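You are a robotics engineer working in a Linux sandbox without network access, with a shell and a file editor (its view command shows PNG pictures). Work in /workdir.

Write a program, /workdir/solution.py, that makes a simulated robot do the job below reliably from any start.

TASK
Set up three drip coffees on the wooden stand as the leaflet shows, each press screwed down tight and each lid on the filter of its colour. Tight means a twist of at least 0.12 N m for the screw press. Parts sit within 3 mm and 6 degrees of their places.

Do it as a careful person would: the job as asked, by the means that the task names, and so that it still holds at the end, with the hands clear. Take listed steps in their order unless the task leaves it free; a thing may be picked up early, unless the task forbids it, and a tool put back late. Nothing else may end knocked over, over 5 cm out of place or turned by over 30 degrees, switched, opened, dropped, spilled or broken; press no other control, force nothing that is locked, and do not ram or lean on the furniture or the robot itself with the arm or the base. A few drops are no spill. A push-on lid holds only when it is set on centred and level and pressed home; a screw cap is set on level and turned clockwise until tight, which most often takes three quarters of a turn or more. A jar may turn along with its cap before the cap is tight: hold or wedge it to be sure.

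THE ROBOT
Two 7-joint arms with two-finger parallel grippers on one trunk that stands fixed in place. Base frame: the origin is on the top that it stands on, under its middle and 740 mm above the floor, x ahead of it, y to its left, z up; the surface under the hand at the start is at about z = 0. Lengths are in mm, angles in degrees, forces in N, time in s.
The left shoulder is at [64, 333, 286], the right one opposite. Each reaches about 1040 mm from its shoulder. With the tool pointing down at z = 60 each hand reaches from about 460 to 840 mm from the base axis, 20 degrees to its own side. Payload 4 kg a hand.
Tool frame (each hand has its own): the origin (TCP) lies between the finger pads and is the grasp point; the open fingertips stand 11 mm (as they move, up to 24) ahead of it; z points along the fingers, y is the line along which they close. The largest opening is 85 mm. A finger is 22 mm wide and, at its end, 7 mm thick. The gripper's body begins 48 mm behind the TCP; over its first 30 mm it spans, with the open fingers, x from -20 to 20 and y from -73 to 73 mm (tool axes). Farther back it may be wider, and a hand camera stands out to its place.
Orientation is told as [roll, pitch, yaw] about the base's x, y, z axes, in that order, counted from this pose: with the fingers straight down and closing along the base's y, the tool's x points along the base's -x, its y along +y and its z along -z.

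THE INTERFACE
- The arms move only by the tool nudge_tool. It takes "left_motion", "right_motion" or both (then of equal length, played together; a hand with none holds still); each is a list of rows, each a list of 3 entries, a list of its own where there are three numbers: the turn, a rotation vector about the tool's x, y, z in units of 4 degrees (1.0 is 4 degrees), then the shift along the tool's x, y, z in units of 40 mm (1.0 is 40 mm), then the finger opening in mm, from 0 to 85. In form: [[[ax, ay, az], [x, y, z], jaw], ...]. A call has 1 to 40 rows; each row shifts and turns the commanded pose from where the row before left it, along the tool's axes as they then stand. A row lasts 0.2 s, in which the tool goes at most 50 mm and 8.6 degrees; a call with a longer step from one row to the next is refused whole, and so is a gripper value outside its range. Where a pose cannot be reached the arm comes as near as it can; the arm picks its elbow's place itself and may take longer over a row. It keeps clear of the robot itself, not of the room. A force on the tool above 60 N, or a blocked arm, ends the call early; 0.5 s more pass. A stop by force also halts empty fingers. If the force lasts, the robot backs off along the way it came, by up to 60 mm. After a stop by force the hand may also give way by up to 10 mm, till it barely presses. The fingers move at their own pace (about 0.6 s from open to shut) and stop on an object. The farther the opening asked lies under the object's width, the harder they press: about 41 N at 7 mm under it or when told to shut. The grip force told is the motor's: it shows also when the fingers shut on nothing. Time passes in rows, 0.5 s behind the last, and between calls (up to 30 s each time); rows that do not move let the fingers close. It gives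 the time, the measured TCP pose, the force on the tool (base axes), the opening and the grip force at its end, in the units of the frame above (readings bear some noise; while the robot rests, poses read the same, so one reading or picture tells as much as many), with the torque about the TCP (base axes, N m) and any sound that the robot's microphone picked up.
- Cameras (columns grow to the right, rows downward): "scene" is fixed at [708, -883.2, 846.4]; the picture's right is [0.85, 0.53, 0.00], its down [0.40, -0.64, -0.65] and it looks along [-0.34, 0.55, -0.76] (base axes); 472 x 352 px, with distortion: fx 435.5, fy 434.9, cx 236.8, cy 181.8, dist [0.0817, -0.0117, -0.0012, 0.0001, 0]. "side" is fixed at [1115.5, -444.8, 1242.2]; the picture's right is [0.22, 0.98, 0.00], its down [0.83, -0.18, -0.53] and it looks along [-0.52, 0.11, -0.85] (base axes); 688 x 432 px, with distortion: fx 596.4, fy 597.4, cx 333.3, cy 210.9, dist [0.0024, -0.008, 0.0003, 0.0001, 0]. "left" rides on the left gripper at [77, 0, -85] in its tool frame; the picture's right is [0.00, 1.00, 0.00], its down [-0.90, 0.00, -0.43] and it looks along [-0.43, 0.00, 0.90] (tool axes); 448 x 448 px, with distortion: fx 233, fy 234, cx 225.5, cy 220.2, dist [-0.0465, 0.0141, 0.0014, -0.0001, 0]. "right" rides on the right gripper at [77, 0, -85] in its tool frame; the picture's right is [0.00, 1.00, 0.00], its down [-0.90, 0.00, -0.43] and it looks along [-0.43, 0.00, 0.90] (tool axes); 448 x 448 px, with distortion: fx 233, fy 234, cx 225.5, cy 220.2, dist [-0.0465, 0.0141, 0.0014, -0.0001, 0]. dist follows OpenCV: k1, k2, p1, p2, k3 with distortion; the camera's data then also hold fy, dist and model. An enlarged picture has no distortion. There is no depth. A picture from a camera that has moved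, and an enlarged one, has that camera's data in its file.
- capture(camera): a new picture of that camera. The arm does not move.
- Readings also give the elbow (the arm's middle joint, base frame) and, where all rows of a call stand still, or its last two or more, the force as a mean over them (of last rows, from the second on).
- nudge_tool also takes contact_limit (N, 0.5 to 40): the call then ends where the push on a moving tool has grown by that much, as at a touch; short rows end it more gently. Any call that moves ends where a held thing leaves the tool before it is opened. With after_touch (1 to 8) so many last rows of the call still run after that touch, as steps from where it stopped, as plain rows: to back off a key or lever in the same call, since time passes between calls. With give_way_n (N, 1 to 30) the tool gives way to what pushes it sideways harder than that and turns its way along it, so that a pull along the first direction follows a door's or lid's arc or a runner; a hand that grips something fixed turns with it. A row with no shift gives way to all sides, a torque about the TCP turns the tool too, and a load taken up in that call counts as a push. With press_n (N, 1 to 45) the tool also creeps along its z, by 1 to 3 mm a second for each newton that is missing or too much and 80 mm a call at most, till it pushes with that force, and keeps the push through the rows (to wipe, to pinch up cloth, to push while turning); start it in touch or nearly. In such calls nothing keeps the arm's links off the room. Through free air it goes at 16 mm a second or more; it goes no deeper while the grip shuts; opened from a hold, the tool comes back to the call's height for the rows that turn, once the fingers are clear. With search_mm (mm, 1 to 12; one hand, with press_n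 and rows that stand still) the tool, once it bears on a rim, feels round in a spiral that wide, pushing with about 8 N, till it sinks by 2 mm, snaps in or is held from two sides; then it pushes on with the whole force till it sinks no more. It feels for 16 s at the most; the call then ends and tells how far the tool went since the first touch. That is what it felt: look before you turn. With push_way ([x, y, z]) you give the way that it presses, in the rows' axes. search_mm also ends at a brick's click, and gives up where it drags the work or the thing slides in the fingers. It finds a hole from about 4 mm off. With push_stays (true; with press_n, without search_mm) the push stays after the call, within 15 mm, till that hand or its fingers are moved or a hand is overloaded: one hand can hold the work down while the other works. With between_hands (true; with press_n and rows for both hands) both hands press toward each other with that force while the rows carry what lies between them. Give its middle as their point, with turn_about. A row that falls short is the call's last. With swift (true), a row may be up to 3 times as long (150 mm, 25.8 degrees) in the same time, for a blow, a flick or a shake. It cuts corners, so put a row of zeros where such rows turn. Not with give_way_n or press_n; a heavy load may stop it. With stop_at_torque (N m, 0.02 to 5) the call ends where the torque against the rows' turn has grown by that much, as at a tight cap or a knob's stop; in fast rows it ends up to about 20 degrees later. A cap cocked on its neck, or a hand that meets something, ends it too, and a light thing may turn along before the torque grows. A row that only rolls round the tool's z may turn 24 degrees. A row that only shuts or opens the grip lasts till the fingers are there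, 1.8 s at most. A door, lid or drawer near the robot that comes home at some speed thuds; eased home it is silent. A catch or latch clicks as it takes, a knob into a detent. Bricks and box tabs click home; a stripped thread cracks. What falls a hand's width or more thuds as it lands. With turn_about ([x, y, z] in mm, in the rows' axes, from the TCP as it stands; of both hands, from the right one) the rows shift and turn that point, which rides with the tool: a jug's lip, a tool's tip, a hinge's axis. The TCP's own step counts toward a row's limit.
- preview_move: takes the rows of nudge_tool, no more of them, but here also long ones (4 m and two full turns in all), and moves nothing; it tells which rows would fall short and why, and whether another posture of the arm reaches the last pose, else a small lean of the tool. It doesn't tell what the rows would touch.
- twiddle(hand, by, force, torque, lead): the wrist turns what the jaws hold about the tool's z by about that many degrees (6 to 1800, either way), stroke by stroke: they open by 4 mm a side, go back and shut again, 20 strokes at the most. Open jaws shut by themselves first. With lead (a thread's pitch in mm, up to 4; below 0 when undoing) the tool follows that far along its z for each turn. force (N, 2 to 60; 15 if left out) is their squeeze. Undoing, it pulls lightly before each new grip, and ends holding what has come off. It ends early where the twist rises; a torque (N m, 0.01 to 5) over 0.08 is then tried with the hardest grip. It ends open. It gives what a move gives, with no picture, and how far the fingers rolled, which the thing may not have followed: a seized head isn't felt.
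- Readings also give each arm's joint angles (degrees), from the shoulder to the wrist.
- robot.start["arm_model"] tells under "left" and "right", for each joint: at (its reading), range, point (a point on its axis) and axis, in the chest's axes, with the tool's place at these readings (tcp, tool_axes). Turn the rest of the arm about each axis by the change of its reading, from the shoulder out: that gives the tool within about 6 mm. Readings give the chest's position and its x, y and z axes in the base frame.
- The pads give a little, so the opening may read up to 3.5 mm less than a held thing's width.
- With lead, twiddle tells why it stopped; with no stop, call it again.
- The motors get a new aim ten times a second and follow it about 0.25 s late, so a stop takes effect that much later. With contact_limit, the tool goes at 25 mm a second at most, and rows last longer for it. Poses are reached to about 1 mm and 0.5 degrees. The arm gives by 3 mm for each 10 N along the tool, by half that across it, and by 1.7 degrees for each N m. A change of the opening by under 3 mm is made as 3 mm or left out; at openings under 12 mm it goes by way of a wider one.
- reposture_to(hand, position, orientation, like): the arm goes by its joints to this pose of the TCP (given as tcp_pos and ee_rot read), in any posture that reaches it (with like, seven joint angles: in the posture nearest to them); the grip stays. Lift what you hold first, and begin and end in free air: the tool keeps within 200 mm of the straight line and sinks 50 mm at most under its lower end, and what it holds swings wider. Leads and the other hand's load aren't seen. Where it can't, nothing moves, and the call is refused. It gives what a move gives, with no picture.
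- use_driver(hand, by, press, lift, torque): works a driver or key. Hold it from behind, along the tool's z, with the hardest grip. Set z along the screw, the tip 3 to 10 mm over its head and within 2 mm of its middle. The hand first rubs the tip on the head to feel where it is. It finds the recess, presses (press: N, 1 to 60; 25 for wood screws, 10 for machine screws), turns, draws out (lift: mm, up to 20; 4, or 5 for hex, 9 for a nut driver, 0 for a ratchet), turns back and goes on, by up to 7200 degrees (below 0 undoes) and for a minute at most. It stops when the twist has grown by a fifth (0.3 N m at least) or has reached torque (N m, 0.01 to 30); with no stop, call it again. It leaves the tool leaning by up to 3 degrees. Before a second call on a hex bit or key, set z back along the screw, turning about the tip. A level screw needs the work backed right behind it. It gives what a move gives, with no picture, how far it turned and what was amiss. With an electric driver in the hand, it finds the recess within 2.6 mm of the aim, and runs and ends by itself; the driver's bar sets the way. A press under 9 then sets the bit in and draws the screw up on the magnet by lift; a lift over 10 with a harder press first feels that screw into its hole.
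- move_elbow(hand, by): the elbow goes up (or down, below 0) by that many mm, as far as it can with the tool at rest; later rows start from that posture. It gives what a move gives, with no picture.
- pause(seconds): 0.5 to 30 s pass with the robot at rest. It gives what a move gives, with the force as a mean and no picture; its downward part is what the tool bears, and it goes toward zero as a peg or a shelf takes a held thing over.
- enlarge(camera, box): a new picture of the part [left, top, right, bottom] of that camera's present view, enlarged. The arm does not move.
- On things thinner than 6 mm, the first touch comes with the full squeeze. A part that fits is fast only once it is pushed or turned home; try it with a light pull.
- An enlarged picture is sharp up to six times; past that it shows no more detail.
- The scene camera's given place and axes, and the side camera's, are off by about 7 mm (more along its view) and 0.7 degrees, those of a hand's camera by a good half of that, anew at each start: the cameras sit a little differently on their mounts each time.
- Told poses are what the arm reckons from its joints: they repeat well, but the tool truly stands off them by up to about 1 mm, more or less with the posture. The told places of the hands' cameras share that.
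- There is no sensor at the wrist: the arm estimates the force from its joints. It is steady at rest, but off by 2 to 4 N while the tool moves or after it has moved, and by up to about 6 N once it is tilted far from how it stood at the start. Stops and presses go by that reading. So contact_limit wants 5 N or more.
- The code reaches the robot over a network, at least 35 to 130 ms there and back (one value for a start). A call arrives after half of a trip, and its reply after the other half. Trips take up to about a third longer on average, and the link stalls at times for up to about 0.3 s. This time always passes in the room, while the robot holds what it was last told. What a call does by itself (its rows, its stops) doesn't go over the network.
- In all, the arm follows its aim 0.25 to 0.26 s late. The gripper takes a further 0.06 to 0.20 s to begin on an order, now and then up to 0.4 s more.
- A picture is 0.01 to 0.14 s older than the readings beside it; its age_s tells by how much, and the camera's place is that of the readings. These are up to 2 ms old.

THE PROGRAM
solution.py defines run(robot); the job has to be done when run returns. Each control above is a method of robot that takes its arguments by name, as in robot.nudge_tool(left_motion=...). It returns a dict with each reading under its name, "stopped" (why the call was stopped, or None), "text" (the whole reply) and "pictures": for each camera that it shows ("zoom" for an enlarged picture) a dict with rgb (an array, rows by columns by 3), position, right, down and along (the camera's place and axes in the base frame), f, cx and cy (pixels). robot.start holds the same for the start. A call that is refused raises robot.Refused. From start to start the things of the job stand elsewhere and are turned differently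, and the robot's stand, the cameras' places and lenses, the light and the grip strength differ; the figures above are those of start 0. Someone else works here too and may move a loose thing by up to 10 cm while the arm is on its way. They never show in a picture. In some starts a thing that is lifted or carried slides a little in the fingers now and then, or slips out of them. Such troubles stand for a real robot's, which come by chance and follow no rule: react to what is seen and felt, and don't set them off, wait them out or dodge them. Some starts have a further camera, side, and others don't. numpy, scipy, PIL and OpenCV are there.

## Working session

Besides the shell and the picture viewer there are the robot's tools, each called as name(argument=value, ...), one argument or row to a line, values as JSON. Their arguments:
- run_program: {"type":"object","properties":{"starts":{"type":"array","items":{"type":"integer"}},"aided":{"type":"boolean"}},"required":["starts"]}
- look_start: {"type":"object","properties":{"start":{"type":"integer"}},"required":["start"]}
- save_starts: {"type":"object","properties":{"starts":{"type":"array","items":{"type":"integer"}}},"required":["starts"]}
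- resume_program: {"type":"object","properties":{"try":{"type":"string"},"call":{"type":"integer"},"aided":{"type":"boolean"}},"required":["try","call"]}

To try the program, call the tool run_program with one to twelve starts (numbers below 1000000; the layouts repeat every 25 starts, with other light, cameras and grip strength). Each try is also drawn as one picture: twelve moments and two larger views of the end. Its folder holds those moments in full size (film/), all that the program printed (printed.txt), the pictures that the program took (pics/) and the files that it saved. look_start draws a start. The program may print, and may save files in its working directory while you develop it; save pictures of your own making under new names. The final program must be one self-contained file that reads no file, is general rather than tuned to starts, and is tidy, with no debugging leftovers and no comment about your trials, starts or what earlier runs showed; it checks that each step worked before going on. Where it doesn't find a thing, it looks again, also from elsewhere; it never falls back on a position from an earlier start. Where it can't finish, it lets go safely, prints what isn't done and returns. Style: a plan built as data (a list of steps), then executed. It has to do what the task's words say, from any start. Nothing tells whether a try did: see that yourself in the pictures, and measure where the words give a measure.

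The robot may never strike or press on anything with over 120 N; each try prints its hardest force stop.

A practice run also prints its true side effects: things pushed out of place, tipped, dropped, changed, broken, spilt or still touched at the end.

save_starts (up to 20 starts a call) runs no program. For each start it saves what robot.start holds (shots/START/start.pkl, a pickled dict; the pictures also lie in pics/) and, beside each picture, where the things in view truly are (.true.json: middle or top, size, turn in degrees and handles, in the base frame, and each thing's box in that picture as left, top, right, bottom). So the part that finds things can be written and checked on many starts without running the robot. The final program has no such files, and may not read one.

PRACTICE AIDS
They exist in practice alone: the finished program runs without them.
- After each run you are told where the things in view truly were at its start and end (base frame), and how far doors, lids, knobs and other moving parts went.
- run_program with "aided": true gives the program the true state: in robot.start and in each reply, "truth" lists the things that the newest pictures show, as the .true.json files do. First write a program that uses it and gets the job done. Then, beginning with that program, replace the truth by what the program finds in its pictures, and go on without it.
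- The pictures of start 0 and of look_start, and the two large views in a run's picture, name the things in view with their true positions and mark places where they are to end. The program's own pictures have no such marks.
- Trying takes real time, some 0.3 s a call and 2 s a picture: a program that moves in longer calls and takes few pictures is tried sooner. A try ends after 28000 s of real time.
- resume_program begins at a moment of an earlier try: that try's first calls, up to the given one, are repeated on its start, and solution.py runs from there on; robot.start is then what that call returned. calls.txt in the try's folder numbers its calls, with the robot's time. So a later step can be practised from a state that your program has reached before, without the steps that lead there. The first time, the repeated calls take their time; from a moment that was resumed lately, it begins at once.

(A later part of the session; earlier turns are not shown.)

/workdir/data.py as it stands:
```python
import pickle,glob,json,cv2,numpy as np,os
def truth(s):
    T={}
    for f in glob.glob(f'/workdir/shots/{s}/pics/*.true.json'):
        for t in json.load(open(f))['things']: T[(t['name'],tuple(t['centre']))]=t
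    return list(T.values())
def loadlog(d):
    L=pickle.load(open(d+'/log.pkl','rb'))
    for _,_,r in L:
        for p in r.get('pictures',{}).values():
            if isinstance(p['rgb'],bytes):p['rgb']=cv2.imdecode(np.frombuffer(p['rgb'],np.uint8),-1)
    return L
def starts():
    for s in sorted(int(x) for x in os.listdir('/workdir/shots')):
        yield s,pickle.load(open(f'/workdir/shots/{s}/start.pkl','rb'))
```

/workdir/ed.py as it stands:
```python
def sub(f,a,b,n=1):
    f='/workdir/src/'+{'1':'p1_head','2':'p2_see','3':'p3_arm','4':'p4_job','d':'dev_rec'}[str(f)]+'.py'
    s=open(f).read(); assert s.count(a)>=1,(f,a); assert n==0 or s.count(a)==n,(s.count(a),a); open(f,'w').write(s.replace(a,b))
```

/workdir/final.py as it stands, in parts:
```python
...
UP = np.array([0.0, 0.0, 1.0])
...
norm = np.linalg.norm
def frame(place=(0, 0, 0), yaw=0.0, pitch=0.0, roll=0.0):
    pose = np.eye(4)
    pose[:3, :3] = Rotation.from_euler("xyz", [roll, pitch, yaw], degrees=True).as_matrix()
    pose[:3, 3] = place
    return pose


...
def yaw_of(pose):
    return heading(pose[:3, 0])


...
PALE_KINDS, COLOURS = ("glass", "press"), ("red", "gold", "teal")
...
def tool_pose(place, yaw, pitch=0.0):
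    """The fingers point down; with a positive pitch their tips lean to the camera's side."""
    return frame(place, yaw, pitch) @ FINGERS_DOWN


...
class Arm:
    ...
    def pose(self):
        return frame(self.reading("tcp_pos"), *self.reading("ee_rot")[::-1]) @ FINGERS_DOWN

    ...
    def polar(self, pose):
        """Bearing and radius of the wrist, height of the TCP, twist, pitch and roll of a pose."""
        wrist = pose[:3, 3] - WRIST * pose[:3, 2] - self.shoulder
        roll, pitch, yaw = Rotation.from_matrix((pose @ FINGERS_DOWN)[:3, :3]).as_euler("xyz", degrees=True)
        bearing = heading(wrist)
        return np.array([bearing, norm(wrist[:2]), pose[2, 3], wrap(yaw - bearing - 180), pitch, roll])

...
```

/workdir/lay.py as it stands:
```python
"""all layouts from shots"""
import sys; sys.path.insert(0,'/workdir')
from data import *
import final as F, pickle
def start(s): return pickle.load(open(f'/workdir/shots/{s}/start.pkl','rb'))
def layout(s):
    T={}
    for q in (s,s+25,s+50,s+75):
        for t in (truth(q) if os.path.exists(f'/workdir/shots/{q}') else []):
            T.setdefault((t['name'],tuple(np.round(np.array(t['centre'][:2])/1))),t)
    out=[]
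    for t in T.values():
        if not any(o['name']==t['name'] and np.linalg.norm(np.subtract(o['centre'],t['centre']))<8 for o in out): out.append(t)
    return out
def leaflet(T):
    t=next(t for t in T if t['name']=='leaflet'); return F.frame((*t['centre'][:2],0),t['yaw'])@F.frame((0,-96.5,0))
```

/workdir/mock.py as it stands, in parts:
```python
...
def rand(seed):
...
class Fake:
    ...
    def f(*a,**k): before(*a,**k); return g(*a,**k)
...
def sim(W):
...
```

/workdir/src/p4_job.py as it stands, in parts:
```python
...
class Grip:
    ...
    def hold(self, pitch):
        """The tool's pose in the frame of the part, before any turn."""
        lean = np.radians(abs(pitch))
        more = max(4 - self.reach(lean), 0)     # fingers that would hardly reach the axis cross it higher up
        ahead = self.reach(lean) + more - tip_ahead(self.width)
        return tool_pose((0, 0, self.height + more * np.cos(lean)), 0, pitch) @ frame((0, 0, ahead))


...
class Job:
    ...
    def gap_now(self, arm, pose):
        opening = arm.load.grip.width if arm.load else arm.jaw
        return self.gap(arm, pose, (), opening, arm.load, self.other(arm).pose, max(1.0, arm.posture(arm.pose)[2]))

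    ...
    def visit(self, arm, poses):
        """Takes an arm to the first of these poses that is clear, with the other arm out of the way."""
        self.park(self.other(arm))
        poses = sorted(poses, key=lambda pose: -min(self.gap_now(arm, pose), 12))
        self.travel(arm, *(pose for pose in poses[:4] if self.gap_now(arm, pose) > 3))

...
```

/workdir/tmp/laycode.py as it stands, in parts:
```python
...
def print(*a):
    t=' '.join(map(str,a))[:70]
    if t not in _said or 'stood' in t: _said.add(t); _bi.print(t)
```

```bash
cd /workdir && cp -r src src_042; cut -c1-330 tmp/mock1.txt; pgrep -f mock.py | wc -l
```

```text
0 ok  lay21 base [ 385. -379.] 140 29s rows 2053 views 3 gap (28, 'calibrate the right camera') l-15 l0 l-8 l0 l0 l-15 r8 r15 l0 l-8 l0  
1 ok  lay11 base [-294. -542.] 85 24s rows 2042 views 3 gap (11, 'set filter 3 in place') l0 r-15 r-22 l0 l0 r-22 r-8 r-8 r-15 r-8  
2 ok  lay20 base [-476. -378.] 41 20s rows 1947 views 3 gap (80, 'calibrate the left camera') l0 r15 l0 r-22 r-22 r-8  
3 ok  lay20 base [-432. -235.] -5 55s rows 2187 views 3 gap (35, 'set filter 1 in place') l8 l0 l0 l0 l8 l22 r15  
4 ok  lay18 base [-439. -215.] 4 103s rows 2059 views 3 gap (30, 'set filter 2 in place') l0 l0 r-15 r29 RELAY r36 r15  
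5 ok  lay16 base [-473. -280.] 1 88s rows 2347 views 3 gap (33, 'set filter 2 in place') l0 l0 r8 l15 l22 l0 RELAY l36 l8 r8  
6 ok  lay11 base [-234. -609.] 88 47s rows 1968 views 4 gap (30, 'calibrate the right camera') r-8 r-22 l0 r-15 r-15 r-8  
7 ok  lay23 base [ 191. -596.] 93 45s rows 2330 views 3 gap (31, 'set filter 3 in place') l0 l0 l-8 l-8 l0 l0 l-8 l8 l0  
8 ok  lay17 base [ 176. -606.] 92 39s rows 2275 views 3 gap (34, 'screw press 3 tight') l0 r15 l0 l0 r15 l-8 l0  
9 ok  lay10 base [ 525. -229.] 174 44s rows 2119 views 3 gap (26, 'calibrate the right camera') l0 l0 l22 r29 l8 l0 l0 l-15 r8  
10 ok  lay19 base [-282. -442.] 51 36s rows 2089 views 3 gap (34, 'set filter 3 in place') l0 l0 l0 l8 r-8  
11 ok  lay3 base [-407. -223.] 2 39s rows 2175 views 3 gap (26, 'calibrate the right camera') l0 l0 l0 r8 l8  
12 ok  lay15 base [-522. -200.] 40 46s rows 1907 views 4 gap (19, 'calibrate the right camera') r-8 r-8 r-8 r-22 r-22  
13 ok  lay22 base [ 532. -281.] 178 36s rows 2169 views 4 gap (37, 'set press 1 in place') l0 l29 r29 l0 l0 l0 l0  
14 ok  lay3 base [-517. -207.] 0 40s rows 2177 views 3 gap (40, 'set lid 2 in place') r15 l0 l8 r15 RELAY r36 r15 l22 r8  
15 ok  lay23 base [-438. -443.] 51 32s rows 2012 views 4 gap (65, 'calibrate the left camera') l0 l22 r15 r-8  
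16 ok  lay13 base [ 168. -599.] 91 50s rows 2023 views 3 gap (29, 'screw press 3 tight') r8 l-8 l-15 l-22 r8 l-8 l-8  
17 ok  lay18 base [-241. -603.] 87 59s rows 2427 views 4 gap (16, 'screw press 1 tight') l8 r-8 l0 l0 r-15 r-15 l8 r-8  
18 ok  lay22 base [ 132. -546.] 92 40s rows 2286 views 5 gap (27, 'set lid 2 in place') l-15 l-15 l-8 r-8 l0 l-8 l0  
19 ok  lay14 base [-160. -603.] 86 30s rows 2099 views 3 gap (32, 'set filter 3 in place') l0 r-8 l0 l8 r-8  
20 ok  lay22 base [-403. -409.] 50 23s rows 1934 views 3 gap (28, 'set filter 3 in place') l0 l22 r-8  
21 ok  lay7 base [-527. -225.] 5 48s rows 1992 views 3 gap (25, 'calibrate the left camera') r-8 r-8 r-15 RELAY r36 RELAY r43 r8 r8 l29  
22 ok  lay19 base [-238. -602.] 85 35s rows 2233 views 4 gap (23, 'set press 3 in place') l0 l0 r-8 l15 r-15  
23 ok  lay0 base [ 409. -277.] 176 31s rows 2138 views 3 gap (25, 'calibrate the right camera') l0 l8 r8 l0 l0 l0  
24 ok  lay9 base [-362. -591.] 85 36s rows 2035 views 3 gap (53, 'calibrate the left camera') r-8 l0 r-15 RELAY r-29 r-8 r-15  
25 ok  lay12 base [-405. -401.] 43 29s rows 1912 views 3 gap (28, 'calibrate the left camera') l8 r-15  
26 ok  lay21 base [-207. -599.] 89 45s rows 2265 views 3 gap (33, 'set press 1 in place') l0 r-8 l0 l0 l0 r-8 r-22 r-8 r-8  
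27 ok  lay0 base [ 190. -587.] 90 35s rows 2029 views 5 gap (23, 'set press 3 in place') r15 l0 l-15 l0 l-22 l0 l0 l0 l0  
28 ok  lay16 base [-505. -270.] -6 41s rows 2457 views 3 gap (42, 'set filter 2 in place') l0 l0 l0 l0 l15 l22 l0 RELAY l36 l8 r15  
29 ok  lay23 base [-540. -257.] 2 38s rows 2109 views 4 gap (36, 'set glass 2 in place') l0 l15 l0 r22 r22 r15 RELAY l36 l8 r29  
30 ok  lay2 base [-491. -407.] 46 23s rows 1824 views 4 gap (99, '') r-22 r-22 r22  
31 ok  lay13 base [ 557. -238.] -179 44s rows 2396 views 3 gap (40, 'set press 1 in place') l0 l0 l15 RELAY r36 l0 r15 l22 l0 l0 l8 l0 r15 l-22  
32 ok  lay21 base [-510. -375.] 39 28s rows 1923 views 3 gap (88, 'set filter 3 in place') r-15 r-8 l0 r-8 r-22 r22  
33 ok  lay21 base [-216. -602.] 93 30s rows 2289 views 3 gap (12, 'set press 2 in place') l0 r-8 l0 l0 l0 r-15 l0 r-22 r-8 r-8  
34 ok  lay1 base [-420. -275.] -4 36s rows 2238 views 3 gap (42, 'set filter 2 in place') l0 l0 l0 l0 r8 l15 RELAY l36 l8 r22  
35 ok  lay2 base [ -43. -583.] 89 26s rows 2081 views 5 gap (35, 'set glass 3 in place') l0 l0 l-8 l0 r-15 r-8  
36 ok  lay9 base [-386. -363.] 42 24s rows 1922 views 3 gap (34, 'set filter 3 in place') l0 r-8 l8 r-15 r-8  
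37 ok  lay3 base [ 401. -283.] 174 23s rows 2051 views 3 gap (19, 'set press 3 in place') l0 l0 r8 l0 l0 l0 l0  
38 ok  lay6 base [ -50. -583.] 88 24s rows 2221 views 5 gap (27, 'set press 3 in place') l0 l0 l0 l8 r-8  
39 ok  lay24 base [  58. -586.] 89 26s rows 2164 views 3 gap (37, 'set filter 3 in place') l-15 l0 r22 r8 l0 l0 l0  
40 ok  lay14 base [ 313. -443.] 130 25s rows 1960 views 3 gap (34, 'set lid 2 in place') l0 l0 l0 l-8 l0 r8 l0 l0 l0  
41 ok  lay16 base [ 527. -273.] -175 49s rows 2274 views 3 gap (35, 'set lid 2 in place') l0 r8 RELAY r36 l22 l0 l0 l0 l0 r8  
42 ok  lay2 base [-370. -390.] 43 24s rows 1942 views 5 gap (31, 'set filter 3 in place') l0 l0 r-8 l8 r-15  
43 ok  lay12 base [ 382. -388.] 138 24s rows 2015 views 4 gap (26, 'calibrate the right camera') l0 r8 l0 l0 l15 l-8 l0 l0 l0  
44 ok  lay16 base [-501. -266.] -5 37s rows 2457 views 3 gap (38, 'set filter 2 in place') l0 l0 l0 l0 l15 l22 l0 RELAY l36 l8 r15  
45 ok  lay23 base [ 202. -602.] 93 26s rows 2370 views 5 gap (29, 'set filter 3 in place') l0 r8 l0 l-8 l-8 l0 l0 l-8 l0 l0  
46 ok  lay12 base [ 500. -255.] -175 28s rows 2090 views 4 gap (65, 'set press 3 in place') r8 l0 r22 r22 l8 l0 r-15  
47 ok  lay2 base [-454. -250.] -3 31s rows 2216 views 3 gap (27, 'calibrate the left camera') r8 l0 l8 l29 l8 r29 l15  
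48 ok  lay3 base [ 211. -594.] 92 27s rows 2010 views 3 gap (26, 'set press 3 in place') r8 l-8 l0 l-22 l0 l0  
49 ok  lay1 base [ 154. -603.] 93 24s rows 2156 views 6 gap (33, 'set filter 3 in place') l0 l-8 l0 l0 r-8 l0  
50 ok  lay19 base [-395. -287.] 6 20s rows 2158 views 3 gap (33, 'set filter 2 in place') l0 l0 l8 r15 r22  
51 ok  lay9 base [ 548. -208.] -179 23s rows 1876 views 3 gap (43, 'set lid 3 in place') l8 r29 r8 l15 l0 l0 r15 r8 r8  
52 ok  lay24 base [ 382. -365.] 140 20s rows 2014 views 3 gap (28, 'set press 3 in place') l0 l0 l0 l0 l0 l0 l0 l0 l-8 r15  
53 ok  lay18 base [-441. -220.] 5 33s rows 2065 views 3 gap (28, 'set filter 2 in place') l0 l0 r-15 r29 RELAY r36 r15  
54 ok  lay7 base [-478. -377.] 42 22s rows 1983 views 3 gap (42, 'calibrate the right camera') l0 l22 r-22 r-8 r8  set filter 3 in place: the left arm finds no clear way x3
55 ok  lay24 base [ 379. -314.] 137 22s rows 2004 views 3 gap (21, 'set lid 3 in place') l0 l0 l0 l0 l0 l0 l0 l-8 l-15 r15  
56 ok  lay9 base [ 279. -392.] 137 25s rows 2235 views 4 gap (23, 'set lid 2 in place') l0 l0 l-8 l0 l0 l-15 r-15  
57 BAD lay1 base [ 369. -270.] 139 49s rows 1487 views 3 gap (29, 'set lid 2 in place') l-8 l-22 l-22 l-8 l-8 l-22 l-8 l-15 RELAY RELAY RELAY RELAY l0 l-15  calibrate the right camera: the right camera has no part to look at x4 ; set press 3 in place: no hand gets at the press x4
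58 ok  lay12 base [ 153. -604.] 90 24s rows 1994 views 3 gap (40, "find the stand's front") l-8 l0 l-8 l0 l-22 l0 l0 l0 l0  
59 ok  lay19 base [-376. -281.] 4 20s rows 2174 views 3 gap (41, 'set filter 2 in place') l0 l0 l8 r8 r22  
0
```

View /workdir/runs/042_start218/film.png

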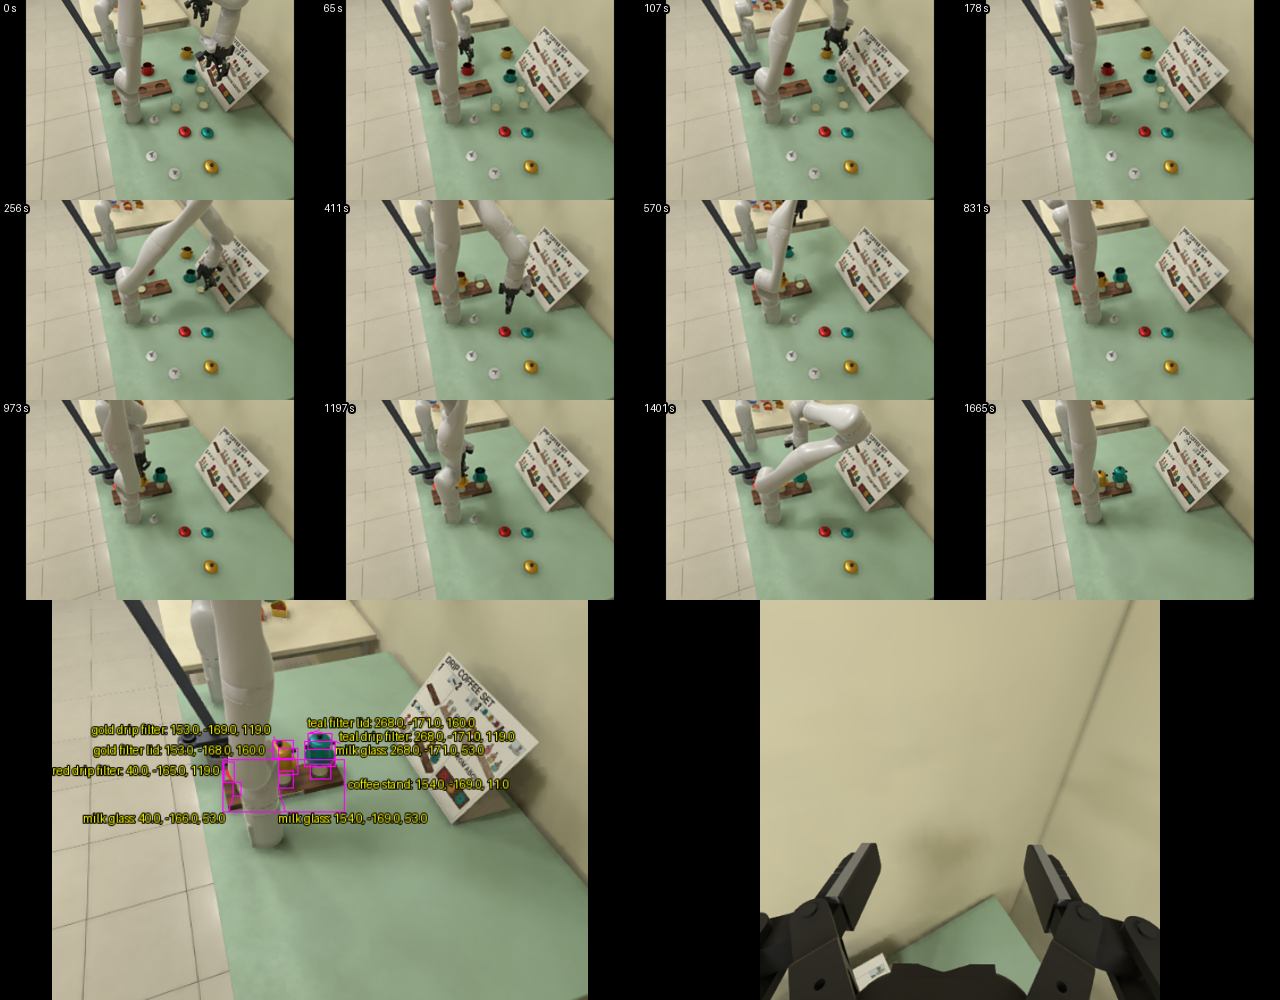

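```bash
cd /workdir && cat tmp/offs.py | head -40; python3 tmp/offs.py runs/042_* 2>&1 | tail -30
```

```text
import sys; sys.path.insert(0,'/workdir')
import numpy as np
from data import *
rows=[]
for d in sys.argv[1:]:
    L=loadlog('runs/'+d); T={}
    tr=[r['truth'] for n,k,r in L if r.get('truth')]
    last={}
    # newest truth of everything
    S=None; parts=[]
    for t in tr[-14:]:
        for x in t:
            if x['name']=='coffee stand': S=x
            else:
                parts=[p for p in parts if not(p['name']==x['name'] and (x['name'][:4] in('red ','gold','teal') or np.hypot(*np.subtract(p['centre'][:2],x['centre'][:2]))<20))]+[x]
    if S is None: continue
    G=[p for p in parts if 'glass' in p['name'] and p['foot_top_z'][0]>5]
    if len(G)<3: print(d,'glasses',len(G)); continue
    c=np.array(S['centre'][:2]); yaw=np.radians(S['yaw']); u=np.array([np.cos(yaw),np.sin(yaw)]); R=np.array([u,[-u[1],u[0]]])
    s=f"{d} stand {c} {S['yaw']}"
    for x in(-115,0,115):
        s+=' |'
        for kind in('glass','drip filter','lid'):
            P=[R@(np.array(p['centre'][:2])-c)-[x,0] for p in parts if p['name'].endswith(kind)]
            P=[p for p in P if np.hypot(*p)<20]
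            if P: s+=f" {P[-1][0]:+.1f},{P[-1][1]:+.1f}"; rows.append((kind,x,*P[-1]))
    print(s)
for kind in('glass','drip filter','lid'):
    A=np.array([r[1:] for r in rows if r[0]==kind]); n=np.hypot(A[:,1],A[:,2])
    print(kind,len(A),'mean',A[:,1:].mean(0).round(2),'sd',A[:,1:].std(0).round(2),'p50 %.1f p90 %.1f max %.1f'%(np.median(n),np.percentile(n,90),n.max()))
Traceback (most recent call last):
  File "/workdir/tmp/offs.py", line 6, in <module>
    L=loadlog('runs/'+d); T={}
  File "/workdir/data.py", line 8, in loadlog
    L=pickle.load(open(d+'/log.pkl','rb'))
                  ~~~~^^^^^^^^^^^^^^^^^^^
FileNotFoundError: [Errno 2] No such file or directory: 'runs/runs/042_start200/log.pkl'
```

```bash
cd /workdir && cat > tmp/m57.py <<'E'
import sys; sys.path.insert(0,'/workdir')
from mock import *
W=rand(57)
for t in W['things']: print(t,t.pose[:2,3].round(),round(norm(t.pose[:2,3]-[60,-330])),round(norm(t.pose[:2,3]-[60,330])))
print('stand',W['stand'][:2,3].round(),'leaf',W['leaflet'][:2,3].round(),F.yaw_of(W['leaflet']))
W=rand(54)
g=F.Job.travel
def tr(job,arm,*goals):
    try: g(job,arm,*goals)
    except F.Trouble:
        print(arm.name,'load',arm.load and str(arm.load.thing),'from',arm.polar(arm.pose).round(),round(job.gap_now(arm,arm.pose),1),[(arm.polar(p).round(),round(job.gap_now(arm,p),1)) for p in goals],[f.name for f in traceback.extract_stack()[-5:]]); raise
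F.Job.travel=tr
print(sim(W).line)
E
python3 tmp/m57.py
```

```text
glass [394. 212.] 637 354
red filter [451. 356.] 789 391
red lid [ 111. -169.] 169 501
glass [286. 132.] 514 300
gold filter [603. 377.] 892 546
gold lid [ -67. -129.] 238 476
glass [468. 142.] 624 450
teal filter [228. 434.] 783 198
teal lid [-78. 107.] 458 263
press [204.  38.] 395 326
press [ 16. 179.] 511 157
press [314.  20.] 432 401
stand [214. 226.] leaf [456.  37.] -139.18874614266056
left load teal filter from [-67. 506.  93. -56.  22.   0.] 25.1 [] ['set_in_place', 'deliver', 'measure_seat', 'visit', 'tr']
left load teal filter from [-67. 506.  93. -56.  22.   0.] 25.1 [] ['set_in_place', 'deliver', 'measure_seat', 'visit', 'tr']
left load teal filter from [-67. 506.  93. -56.  22.   0.] 25.1 [] ['set_in_place', 'deliver', 'measure_seat', 'visit', 'tr']
ok  lay7 base [-478. -377.] 42 19s rows 1983 views 3 gap (42, 'calibrate the right camera') l0 l22 r-22 r-8 r8  set filter 3 in place: the left arm finds no clear way x3
```

```bash
cd /workdir && python3 tmp/offs.py $(cd runs; ls -d 042_* 033_*) 2>&1 | tail -30; python3 - <<'E'
from ed import sub
sub(4,'''        self.visit(arm, (tool_pose(mouth + rise * UP, yaw + turn) @ frame((-88, 0, 0))
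                         for turn in (0, 30, -30, 60, -60, 90, -90)[load.troubles:] for rise in (25, 60, 100)))
''','''        turns, lean = (0, 30, -30, 60, -60, 90, -90)[load.troubles:], np.degrees(np.arcsin(-load.hold[0, 2]))
        self.visit(arm, (frame(mouth + rise * UP, yaw + turn) @ tool_pose((88, 0, 0), 0, pitch)
                         for pitch in (0, lean) for turn in turns for rise in (25, 60, 100)))
''')
sub(4,'''        things = [thing for thing in self.room.things if thing.colour and not thing.placed]
        things.sort(key=lambda thing: (self.looked_at.count(str(thing)), thing.kind != "filter",
''','''        things = [thing for thing in self.room.things if not thing.fallen]
        things.sort(key=lambda thing: (self.looked_at.count(str(thing)), thing.kind in PALE_KINDS, thing.kind != "filter",
''')
E
grep -n "looked_at" -A1 src/p4_job.py
```

```text
033_start128 stand [ 289. -134.] -45.0 | -0.3,+0.7 -0.3,-0.7 -1.0,+0.0 | -0.7,+0.7 -0.7,+0.7 +0.0,+0.0 | -1.2,+0.7 -1.9,-0.0 -1.9,-0.0
033_start130 stand [ 429. -214.] 53.0 | -1.2,+1.3 -0.6,+0.5 -0.6,+0.5 | -0.6,+0.8 -0.6,+0.8 -0.6,+0.8 | -0.0,+0.3 -0.0,+0.3 -0.2,-1.1
033_start135 stand [ 363. -179.] -45.0 | -1.0,-1.4 -1.0,-1.4 -1.7,-0.7 | -0.7,+0.7 -1.4,+0.0 -1.4,+0.0 | -1.2,+0.7 -0.4,+1.4 -0.4,+1.4
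033_start150 stand [ 367. -189.] -49.0 | +0.1,+0.5 +0.0,+1.9 +0.0,+1.9 | +0.0,+0.0 +0.7,+0.8 +0.7,+0.8 | -0.2,+0.9 +0.4,+1.7 +0.4,+1.7
033_start151 stand [ 339. -184.] -47.0 | +0.4,-1.2 -0.3,-1.9 -1.0,-1.2 | -0.7,+0.7 -0.7,+0.7 -1.4,-0.0 | +0.3,+1.9 +0.3,+1.9
033_start152 stand [ 361. -204.] -45.0 | -1.0,+0.0 -1.0,+0.0 -0.3,-0.7 | -1.4,+0.0 +0.0,+0.0 +0.0,+0.0 | +0.3,+0.7 +0.3,+0.7 -1.2,+0.7
033_start154 stand [ 290. -205.] -45.0 | +0.4,+0.0 +0.4,+0.0 +1.2,+0.7 | -0.7,-0.7 +0.7,-0.7 +1.4,-0.0 | +0.3,-0.7 -0.4,-1.4 +0.3,-0.7
033_start156 stand [ 372. -202.] -48.0 | +1.8,-1.7 +1.1,-1.0 +1.1,-1.0 | +1.4,+0.1 +2.2,-0.6 +2.2,-0.6 | +1.0,+1.8 +1.0,+1.8 +1.7,+2.6
033_start158 stand [ 303. -123.] -45.0 | +0.4,+1.4 +0.4,+1.4 -0.3,+2.1 | +1.4,-0.0 +0.7,+0.7 +0.0,+1.4 | +1.0,-0.0 +0.3,+0.7 +0.3,+0.7
033_start159 stand [ 298. -211.] -44.0 | +0.4,+0.6 -1.0,+0.6 -0.3,+1.3 | +0.7,+0.7 +0.7,+0.7 +1.4,+1.4 | -1.1,+0.1 +0.3,+0.1 -0.4,-0.6
033_start161 stand [ 361. -205.] -45.0 | -0.3,+0.7 +0.4,+0.0 -0.3,+0.7 | +0.0,+1.4 +0.0,+1.4 +0.0,+1.4 | -0.4,-0.0 -1.2,-0.7 -0.4,-0.0
033_start162 stand [ 376. -209.] -49.0 | -1.3,+0.4 -1.3,+0.4 -2.0,+1.0 | -0.8,+0.7 -0.8,+0.7 -1.5,+1.3 | +0.4,+1.7 -1.0,+1.6 -0.3,+2.3
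042_start200 stand [ 367. -188.] -49.0 | -1.3,+0.4 -1.3,+0.4 -1.3,+0.4 | -0.8,+0.7 -2.2,+0.6 -2.2,+0.6 | -1.5,-0.6 -1.5,-0.6 -1.5,-0.6
042_start205 stand [ 429. -214.] 53.0 | -1.2,+1.3 -1.2,+1.3 -0.4,+1.9 | -1.2,+1.6 -2.0,+1.0 -2.0,+1.0 | -1.4,+0.5 -2.0,+1.3 -2.0,+1.3
042_start214 stand [ 219. -134.] -45.0 | +0.4,+0.0 +0.4,+0.0 +1.2,+0.7 | +0.7,-0.7 -0.0,-1.4 +0.7,-0.7 | +0.3,+0.7 +1.0,-0.0 +1.0,+1.4
042_start215 stand [ 164. -513.] 44.0 | +0.4,+2.2 +1.1,+1.5 +1.1,+1.5 | -0.0,+1.4 -0.7,+2.1 -1.4,+1.4 | -0.5,+2.0 -1.2,+2.7 -1.2,+2.7
042_start218 stand [ 154. -169.] -1.0 | +1.0,+1.0 +0.9,+2.0 +0.9,+2.0 | +0.0,+0.0 -1.0,-0.0 -1.0,+1.0 | -1.0,-0.0 -1.0,-0.0 -1.0,-0.0
042_start221 stand [603. 226.] -89.0 | +1.0,-0.0 -0.0,+0.0 -0.0,+0.0 | +0.0,+2.0 +0.0,+2.0 +0.1,+3.0 | -0.9,+2.0 -1.9,+2.0 -1.9,+2.0
glass 54 mean [-0.19  0.54] sd [0.83 0.87] p50 1.1 p90 2.0 max 2.5
drip filter 54 mean [-0.32  0.52] sd [0.95 1.03] p50 1.4 p90 2.2 max 2.9
lid 53 mean [-0.33  0.71] sd [1.08 1.05] p50 1.4 p90 2.3 max 3.1
203:        self.looked_at, self.grasps = [], []    # what was tried before, so that the next try differs
204-
--
429:        things.sort(key=lambda thing: (self.looked_at.count(str(thing)), thing.kind in PALE_KINDS, thing.kind != "filter",
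430-                                       abs(norm((thing.pose[:3, 3] - arm.shoulder)[:2]) - 400)))
--
434:        self.looked_at.append(str(thing))
435-        sightings = []
```

```bash
cd /workdir && python3 - <<'E'
from data import *
for d in ('042_start221','042_start215','042_start205'):
    L=loadlog('runs/'+d); last=None; print(d)
    seen={}
    for i,(n,k,r) in enumerate(L):
        for t in r.get('truth') or []:
            if t['name']=='coffee stand' or t['foot_top_z'][0]>5 and t['foot_top_z'][0]<100 and t['name']!='leaflet':
                key=(t['name'][:6],round(t['centre'][0]/60),round(t['centre'][1]/60)); v=(tuple(t['centre'][:2]),t['tilt'],t['foot_top_z'][0],t['yaw'] if 'stand' in t['name'] else '')
                if not seen.get(key) or seen[key][-1][1]!=v: seen.setdefault(key,[]).append((i,v))
    for k,v in seen.items(): print('  ',k[0],' '.join(f'{i}:{int(x[0][0])},{int(x[0][1])}t{x[1]:.0f}z{x[2]:.0f} {x[3]}' for i,x in v[:12]))
E
```

```text
042_start221
   coffee 0:602,226t0z0 -89.0 180:602,226t0z0 -88.0 389:602,226t0z0 -89.0 555:603,226t0z0 -89.0
   milk g 118:512,341t0z81 
   milk g 122:600,341t0z64  130:600,341t0z10  389:600,340t0z10  431:600,341t0z10  439:600,340t0z10  735:601,340t0z10 
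   milk g 146:528,270t0z81 
   milk g 149:604,226t0z65  155:604,226t0z10  555:605,226t0z10  601:604,226t0z10  735:605,226t0z10 
   milk g 171:530,156t0z82 
   milk g 174:606,111t0z65  180:607,111t0z10  417:607,112t0z10  555:607,111t0z10  593:607,112t0z10  735:608,111t0z10  737:608,112t0z10  769:607,112t0z10  784:608,112t0z10  797:607,112t0z10 
   red dr 206:600,341t0z89  396:601,340t0z89  417:600,341t0z89  431:601,341t0z89  439:599,340t0z89  441:600,341t0z89  769:601,341t0z89 
   gold d 251:604,226t0z89  473:604,225t0z89  555:606,225t0z89  561:605,225t0z89  593:605,226t0z89  595:605,225t0z89  601:604,226t0z89  735:605,226t0z89 
   teal d 277:607,111t0z89  644:607,112t0z89  737:608,112t0z89  769:607,112t0z89  784:609,113t0z89  786:608,113t0z89  792:607,113t0z89 
042_start215
   coffee 0:163,-512t0z0 44.0 398:164,-512t0z0 44.0 411:163,-512t0z0 44.0 538:164,-512t0z0 44.0 702:164,-513t0z0 44.0
   milk g 124:80,-592t1z61  131:80,-591t0z10  286:81,-591t0z10  368:81,-592t0z10  375:81,-591t0z10  417:80,-591t0z10 
   milk g 151:161,-511t0z61  157:163,-511t0z10  368:163,-512t0z10  538:162,-512t0z10  572:163,-512t0z10  582:162,-512t0z10  702:163,-512t0z10 
   milk g 175:245,-431t0z61  178:244,-431t1z10  182:244,-431t0z10  368:244,-432t0z10  702:245,-432t0z10 
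   red dr 210:81,-591t0z89  368:81,-592t0z89  396:80,-591t0z89  398:81,-592t0z89  411:80,-591t0z89  417:80,-590t0z89  419:80,-591t0z89  424:81,-590t0z89  538:81,-591t0z89  736:81,-590t0z89  746:81,-591t0z89 
   gold d 236:163,-512t0z89  540:162,-512t0z89  576:163,-513t0z89  582:162,-511t0z89  702:162,-512t0z89 
   teal d 261:244,-432t0z89  615:245,-432t0z89  704:244,-433t0z89  736:244,-432t0z89  738:245,-432t0z89  746:244,-432t0z89 
042_start205
   coffee 0:428,-214t0z0 53.0 545:429,-214t0z0 53.0
   milk g 82:272,-305t0z81 
   milk g 85:359,-306t0z64  91:358,-306t0z10  365:359,-305t0z10  372:358,-307t0z10  407:358,-306t0z10 
   milk g 106:342,-192t3z79 
   milk g 109:427,-216t3z62  116:427,-214t0z10  200:427,-213t0z10  277:427,-214t0z10  365:428,-214t0z10  393:428,-213t0z10  545:428,-214t0z10  551:428,-213t0z10  583:428,-214t0z10  594:427,-214t0z10  718:428,-214t0z10  760:427,-214t0z10 
   milk g 136:452,-45t0z82 
   milk g 139:495,-121t0z64  145:496,-123t0z10  393:497,-122t0z10  586:497,-123t0z10  718:498,-123t0z10  768:497,-123t0z10 
   red dr 173:358,-306t0z89  365:359,-306t0z89  372:358,-306t0z89  407:359,-305t0z89  409:359,-306t0z89  415:357,-306t0z89  417:358,-306t0z89  545:358,-305t0z89  718:359,-305t0z89  757:358,-305t0z89  768:358,-306t0z89 
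   gold d 200:427,-213t0z89  450:428,-214t0z89  551:429,-214t0z89  583:428,-213t0z89  586:428,-214t0z89  588:428,-215t0z89  594:427,-215t0z89 
   teal d 250:496,-123t0z89  628:497,-123t0z89  718:498,-124t0z89  725:497,-123t0z89  757:498,-124t0z89  760:497,-124t0z89  762:497,-123t0z89  768:496,-124t0z89  772:496,-123t0z89 
```

```bash
cd /workdir && cat mk.sh && awk 'length>120 {print FILENAME": "FNR}' src/*.py; wc -l src/*.py; sed -n 405,470p src/p4_job.py
```

```text
#!/bin/sh
cd /workdir
cat src/p1_head.py src/p2_see.py src/p3_arm.py src/p4_job.py > final.py
if [ "$1" = final ]; then cp final.py solution.py; else cat final.py src/dev_rec.py > solution.py; fi
python3 -c "import ast;ast.parse(open('solution.py').read())"
src/dev_rec.py: 7
src/dev_rec.py: 17
src/dev_rec.py: 18
src/dev_rec.py: 19
src/dev_rec.py: 24
src/dev_rec.py: 45
src/dev_rec.py: 46
src/dev_rec.py: 48
src/dev_rec.py: 49
src/dev_rec.py: 50
src/p4_job.py: 429
    69 src/dev_rec.py
   103 src/p1_head.py
   620 src/p2_see.py
   252 src/p3_arm.py
  1025 src/p4_job.py
  2069 total
    def search_stand(self):
        """Looks whether a lost part has landed in one of the places on the stand."""
        for (kind, colour), (slot, stack) in itertools.product(self.missing(), enumerate(self.stacks)):
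            if kind not in stack and SEATS[kind].below in ("stand", *stack) and (kind, colour) in self.missing():
                thing = Thing(kind, colour, self.seat_of(kind, slot))
                with suppress(Trouble):
                    arm = self.send(Arm.looking_down, thing.pose[:3, 3] + (KINDS[kind].height + 185) * UP)
                    thing.pose = self.measure(arm, thing, 6)[1]
                    self.room.add(thing)

    def calibrate(self, name):
        """Finds how a hand camera sits on its mount, from views of one part from several sides."""
        arm = self.arms[name]
        arm.usable = False

        def poses_over(thing):
            top = thing.pose[:3, 3] + (KINDS[thing.kind].height + 50) * UP
            sides = ([arm.over(top, -100), arm.over(top, -65)], [arm.over(top + 110 * UP)],
                     [arm.over(top + 40 * UP) @ frame((-85, 0, 0))], [arm.over(top)],
                     [arm.over(top, 100), arm.over(top, 65)])
            choices = ([shifted(pose, rise * UP) for pose in poses for rise in (0, 30, 60)] for poses in sides)
            return [next((pose for pose in poses if self.gap(arm, pose) > 15), None) for poses in choices]

        things = [thing for thing in self.room.things if not thing.fallen]
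        things.sort(key=lambda thing: (self.looked_at.count(str(thing)), thing.kind in PALE_KINDS, thing.kind != "filter",
                                       abs(norm((thing.pose[:3, 3] - arm.shoulder)[:2]) - 400)))
        thing = next((thing for thing in things if all(pose is not None for pose in poses_over(thing))), None)
        if thing is None:
            raise Trouble(f"the {name} camera has no part to look at")
        self.looked_at.append(str(thing))
        sightings = []
        for pose in poses_over(thing):
            self.visit(arm, [pose])
            view, seen = self.measure(arm, thing, 26, np.array([20, 20, 10, 1.5, 1.5, 0.01]), 14)
            seen = seen @ frame(yaw=yaw_of(thing.pose) - yaw_of(seen))
            edges = visible_edges(view, KINDS[thing.kind].edges, seen, [(seen, *KINDS[thing.kind].core)])
            sightings.append((view, find_edges(view, edges, seen, 0.6)))
        correction, left_over = solve_mounting(sightings, thing.pose)
        if left_over > 0.45:
            raise Trouble(f"the {name} camera's views do not agree")
        arm.mount = arm.mount @ correction
        for thing, camera in arm.spotted:
            thing.pose = level(camera @ correction @ inv(camera) @ thing.pose, 0)
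        arm.usable = True

    def measure_stand(self):
        """Measures the stand from above; what stands on it has moved with it."""
        room, views = self.room, []
        placed = [thing for thing in room.things if thing.placed]
        for height in (240, 320, 380):
            views.append(self.send(Arm.hovering, room.stand[:3, 3] + height * UP).look())
            fits = []
            for guess in (room.stand, same_way(find_stand(views)[0], room.stand)):
                carried = [(guess @ inv(room.stand) @ thing.pose, *thing.body[1:]) for thing in placed]
                fits.append(fit_stand(views[-1], guess, carried + room.bodies(*placed)))
            pose, agreement = max(fits, key=lambda fit: fit[1])
            if agreement > 0.45:
                for thing in placed:
                    thing.pose = pose @ inv(room.stand) @ thing.pose
                room.stand = pose
                return
        raise Trouble("the stand is not where it was")

    def find_front(self):
        """Turns the stand's frame so that the label lies on the side of -y."""
        self.measure_stand()
```

```bash
cd /workdir && cat src/p1_head.py
```

```text
"""Sets up three drip coffees on the wooden stand, in the order of the leaflet.

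The hand cameras find the parts by their round edges. Every part is looked at
before it is gripped, in the fingers, and again once it sits in its place.
Lengths are in mm, angles in degrees, poses are 4 x 4 matrices in the base frame.
"""
import heapq
import itertools
from contextlib import suppress
from dataclasses import dataclass
from functools import cached_property, partial
from operator import itemgetter

import cv2
import numpy as np
from scipy.ndimage import maximum_filter
from scipy.optimize import least_squares
from scipy.spatial import cKDTree
from scipy.spatial.transform import Rotation


class Trouble(Exception):
    """A step did not work as planned."""


class Missing(Trouble):
    """A thing, given after the words, is not where it was; None stands for the stand."""


# ------------------------------------------------------------------ poses

UP = np.array([0.0, 0.0, 1.0])
FINGERS_DOWN = np.diag([-1.0, 1.0, -1.0, 1.0])
inv = np.linalg.inv
norm = np.linalg.norm


def frame(place=(0, 0, 0), yaw=0.0, pitch=0.0, roll=0.0):
    pose = np.eye(4)
    pose[:3, :3] = Rotation.from_euler("xyz", [roll, pitch, yaw], degrees=True).as_matrix()
    pose[:3, 3] = place
    return pose


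def small_move(six):
    """The pose given by a shift and a rotation vector."""
    pose = np.eye(4)
    pose[:3, :3] = Rotation.from_rotvec(six[3:], degrees=True).as_matrix()
    pose[:3, 3] = six[:3]
    return pose


def shifted(pose, by):
    pose = pose.copy()
    pose[:3, 3] += by
    return pose


def apply(pose, points):
    """Points as one pose, or each of many poses, carries them."""
    place = pose[:3, 3] if pose.ndim == 2 else pose[:, None, :3, 3]
    return np.asarray(points, float) @ np.swapaxes(pose[..., :3, :3], -1, -2) + place


def unit(vectors):
    return vectors / np.maximum(norm(vectors, axis=-1, keepdims=True), 1e-9)


def wrap(angle, period=360.0):
    return (angle + period / 2) % period - period / 2


def heading(vector):
    return np.degrees(np.arctan2(vector[1], vector[0]))


def yaw_of(pose):
    return heading(pose[:3, 0])


def tilt_of(pose):
    return np.degrees(np.arccos(min(1.0, pose[2, 2])))


def level(pose, height):
    """The pose set upright at a height."""
    return frame((*pose[:2, 3], height), yaw_of(pose))


def same_way(pose, like):
    """The pose, or the same turned half round, whichever points more like the other."""
    return pose @ frame(yaw=180 * (pose[:3, 0] @ like[:3, 0] < 0))


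def apart(a, b):
    """The level distance between two poses."""
    return norm(a[:2, 3] - b[:2, 3])


def turn_between(a, b):
    return Rotation.from_matrix(a[:3, :3].T @ b[:3, :3]).as_rotvec(degrees=True)
```

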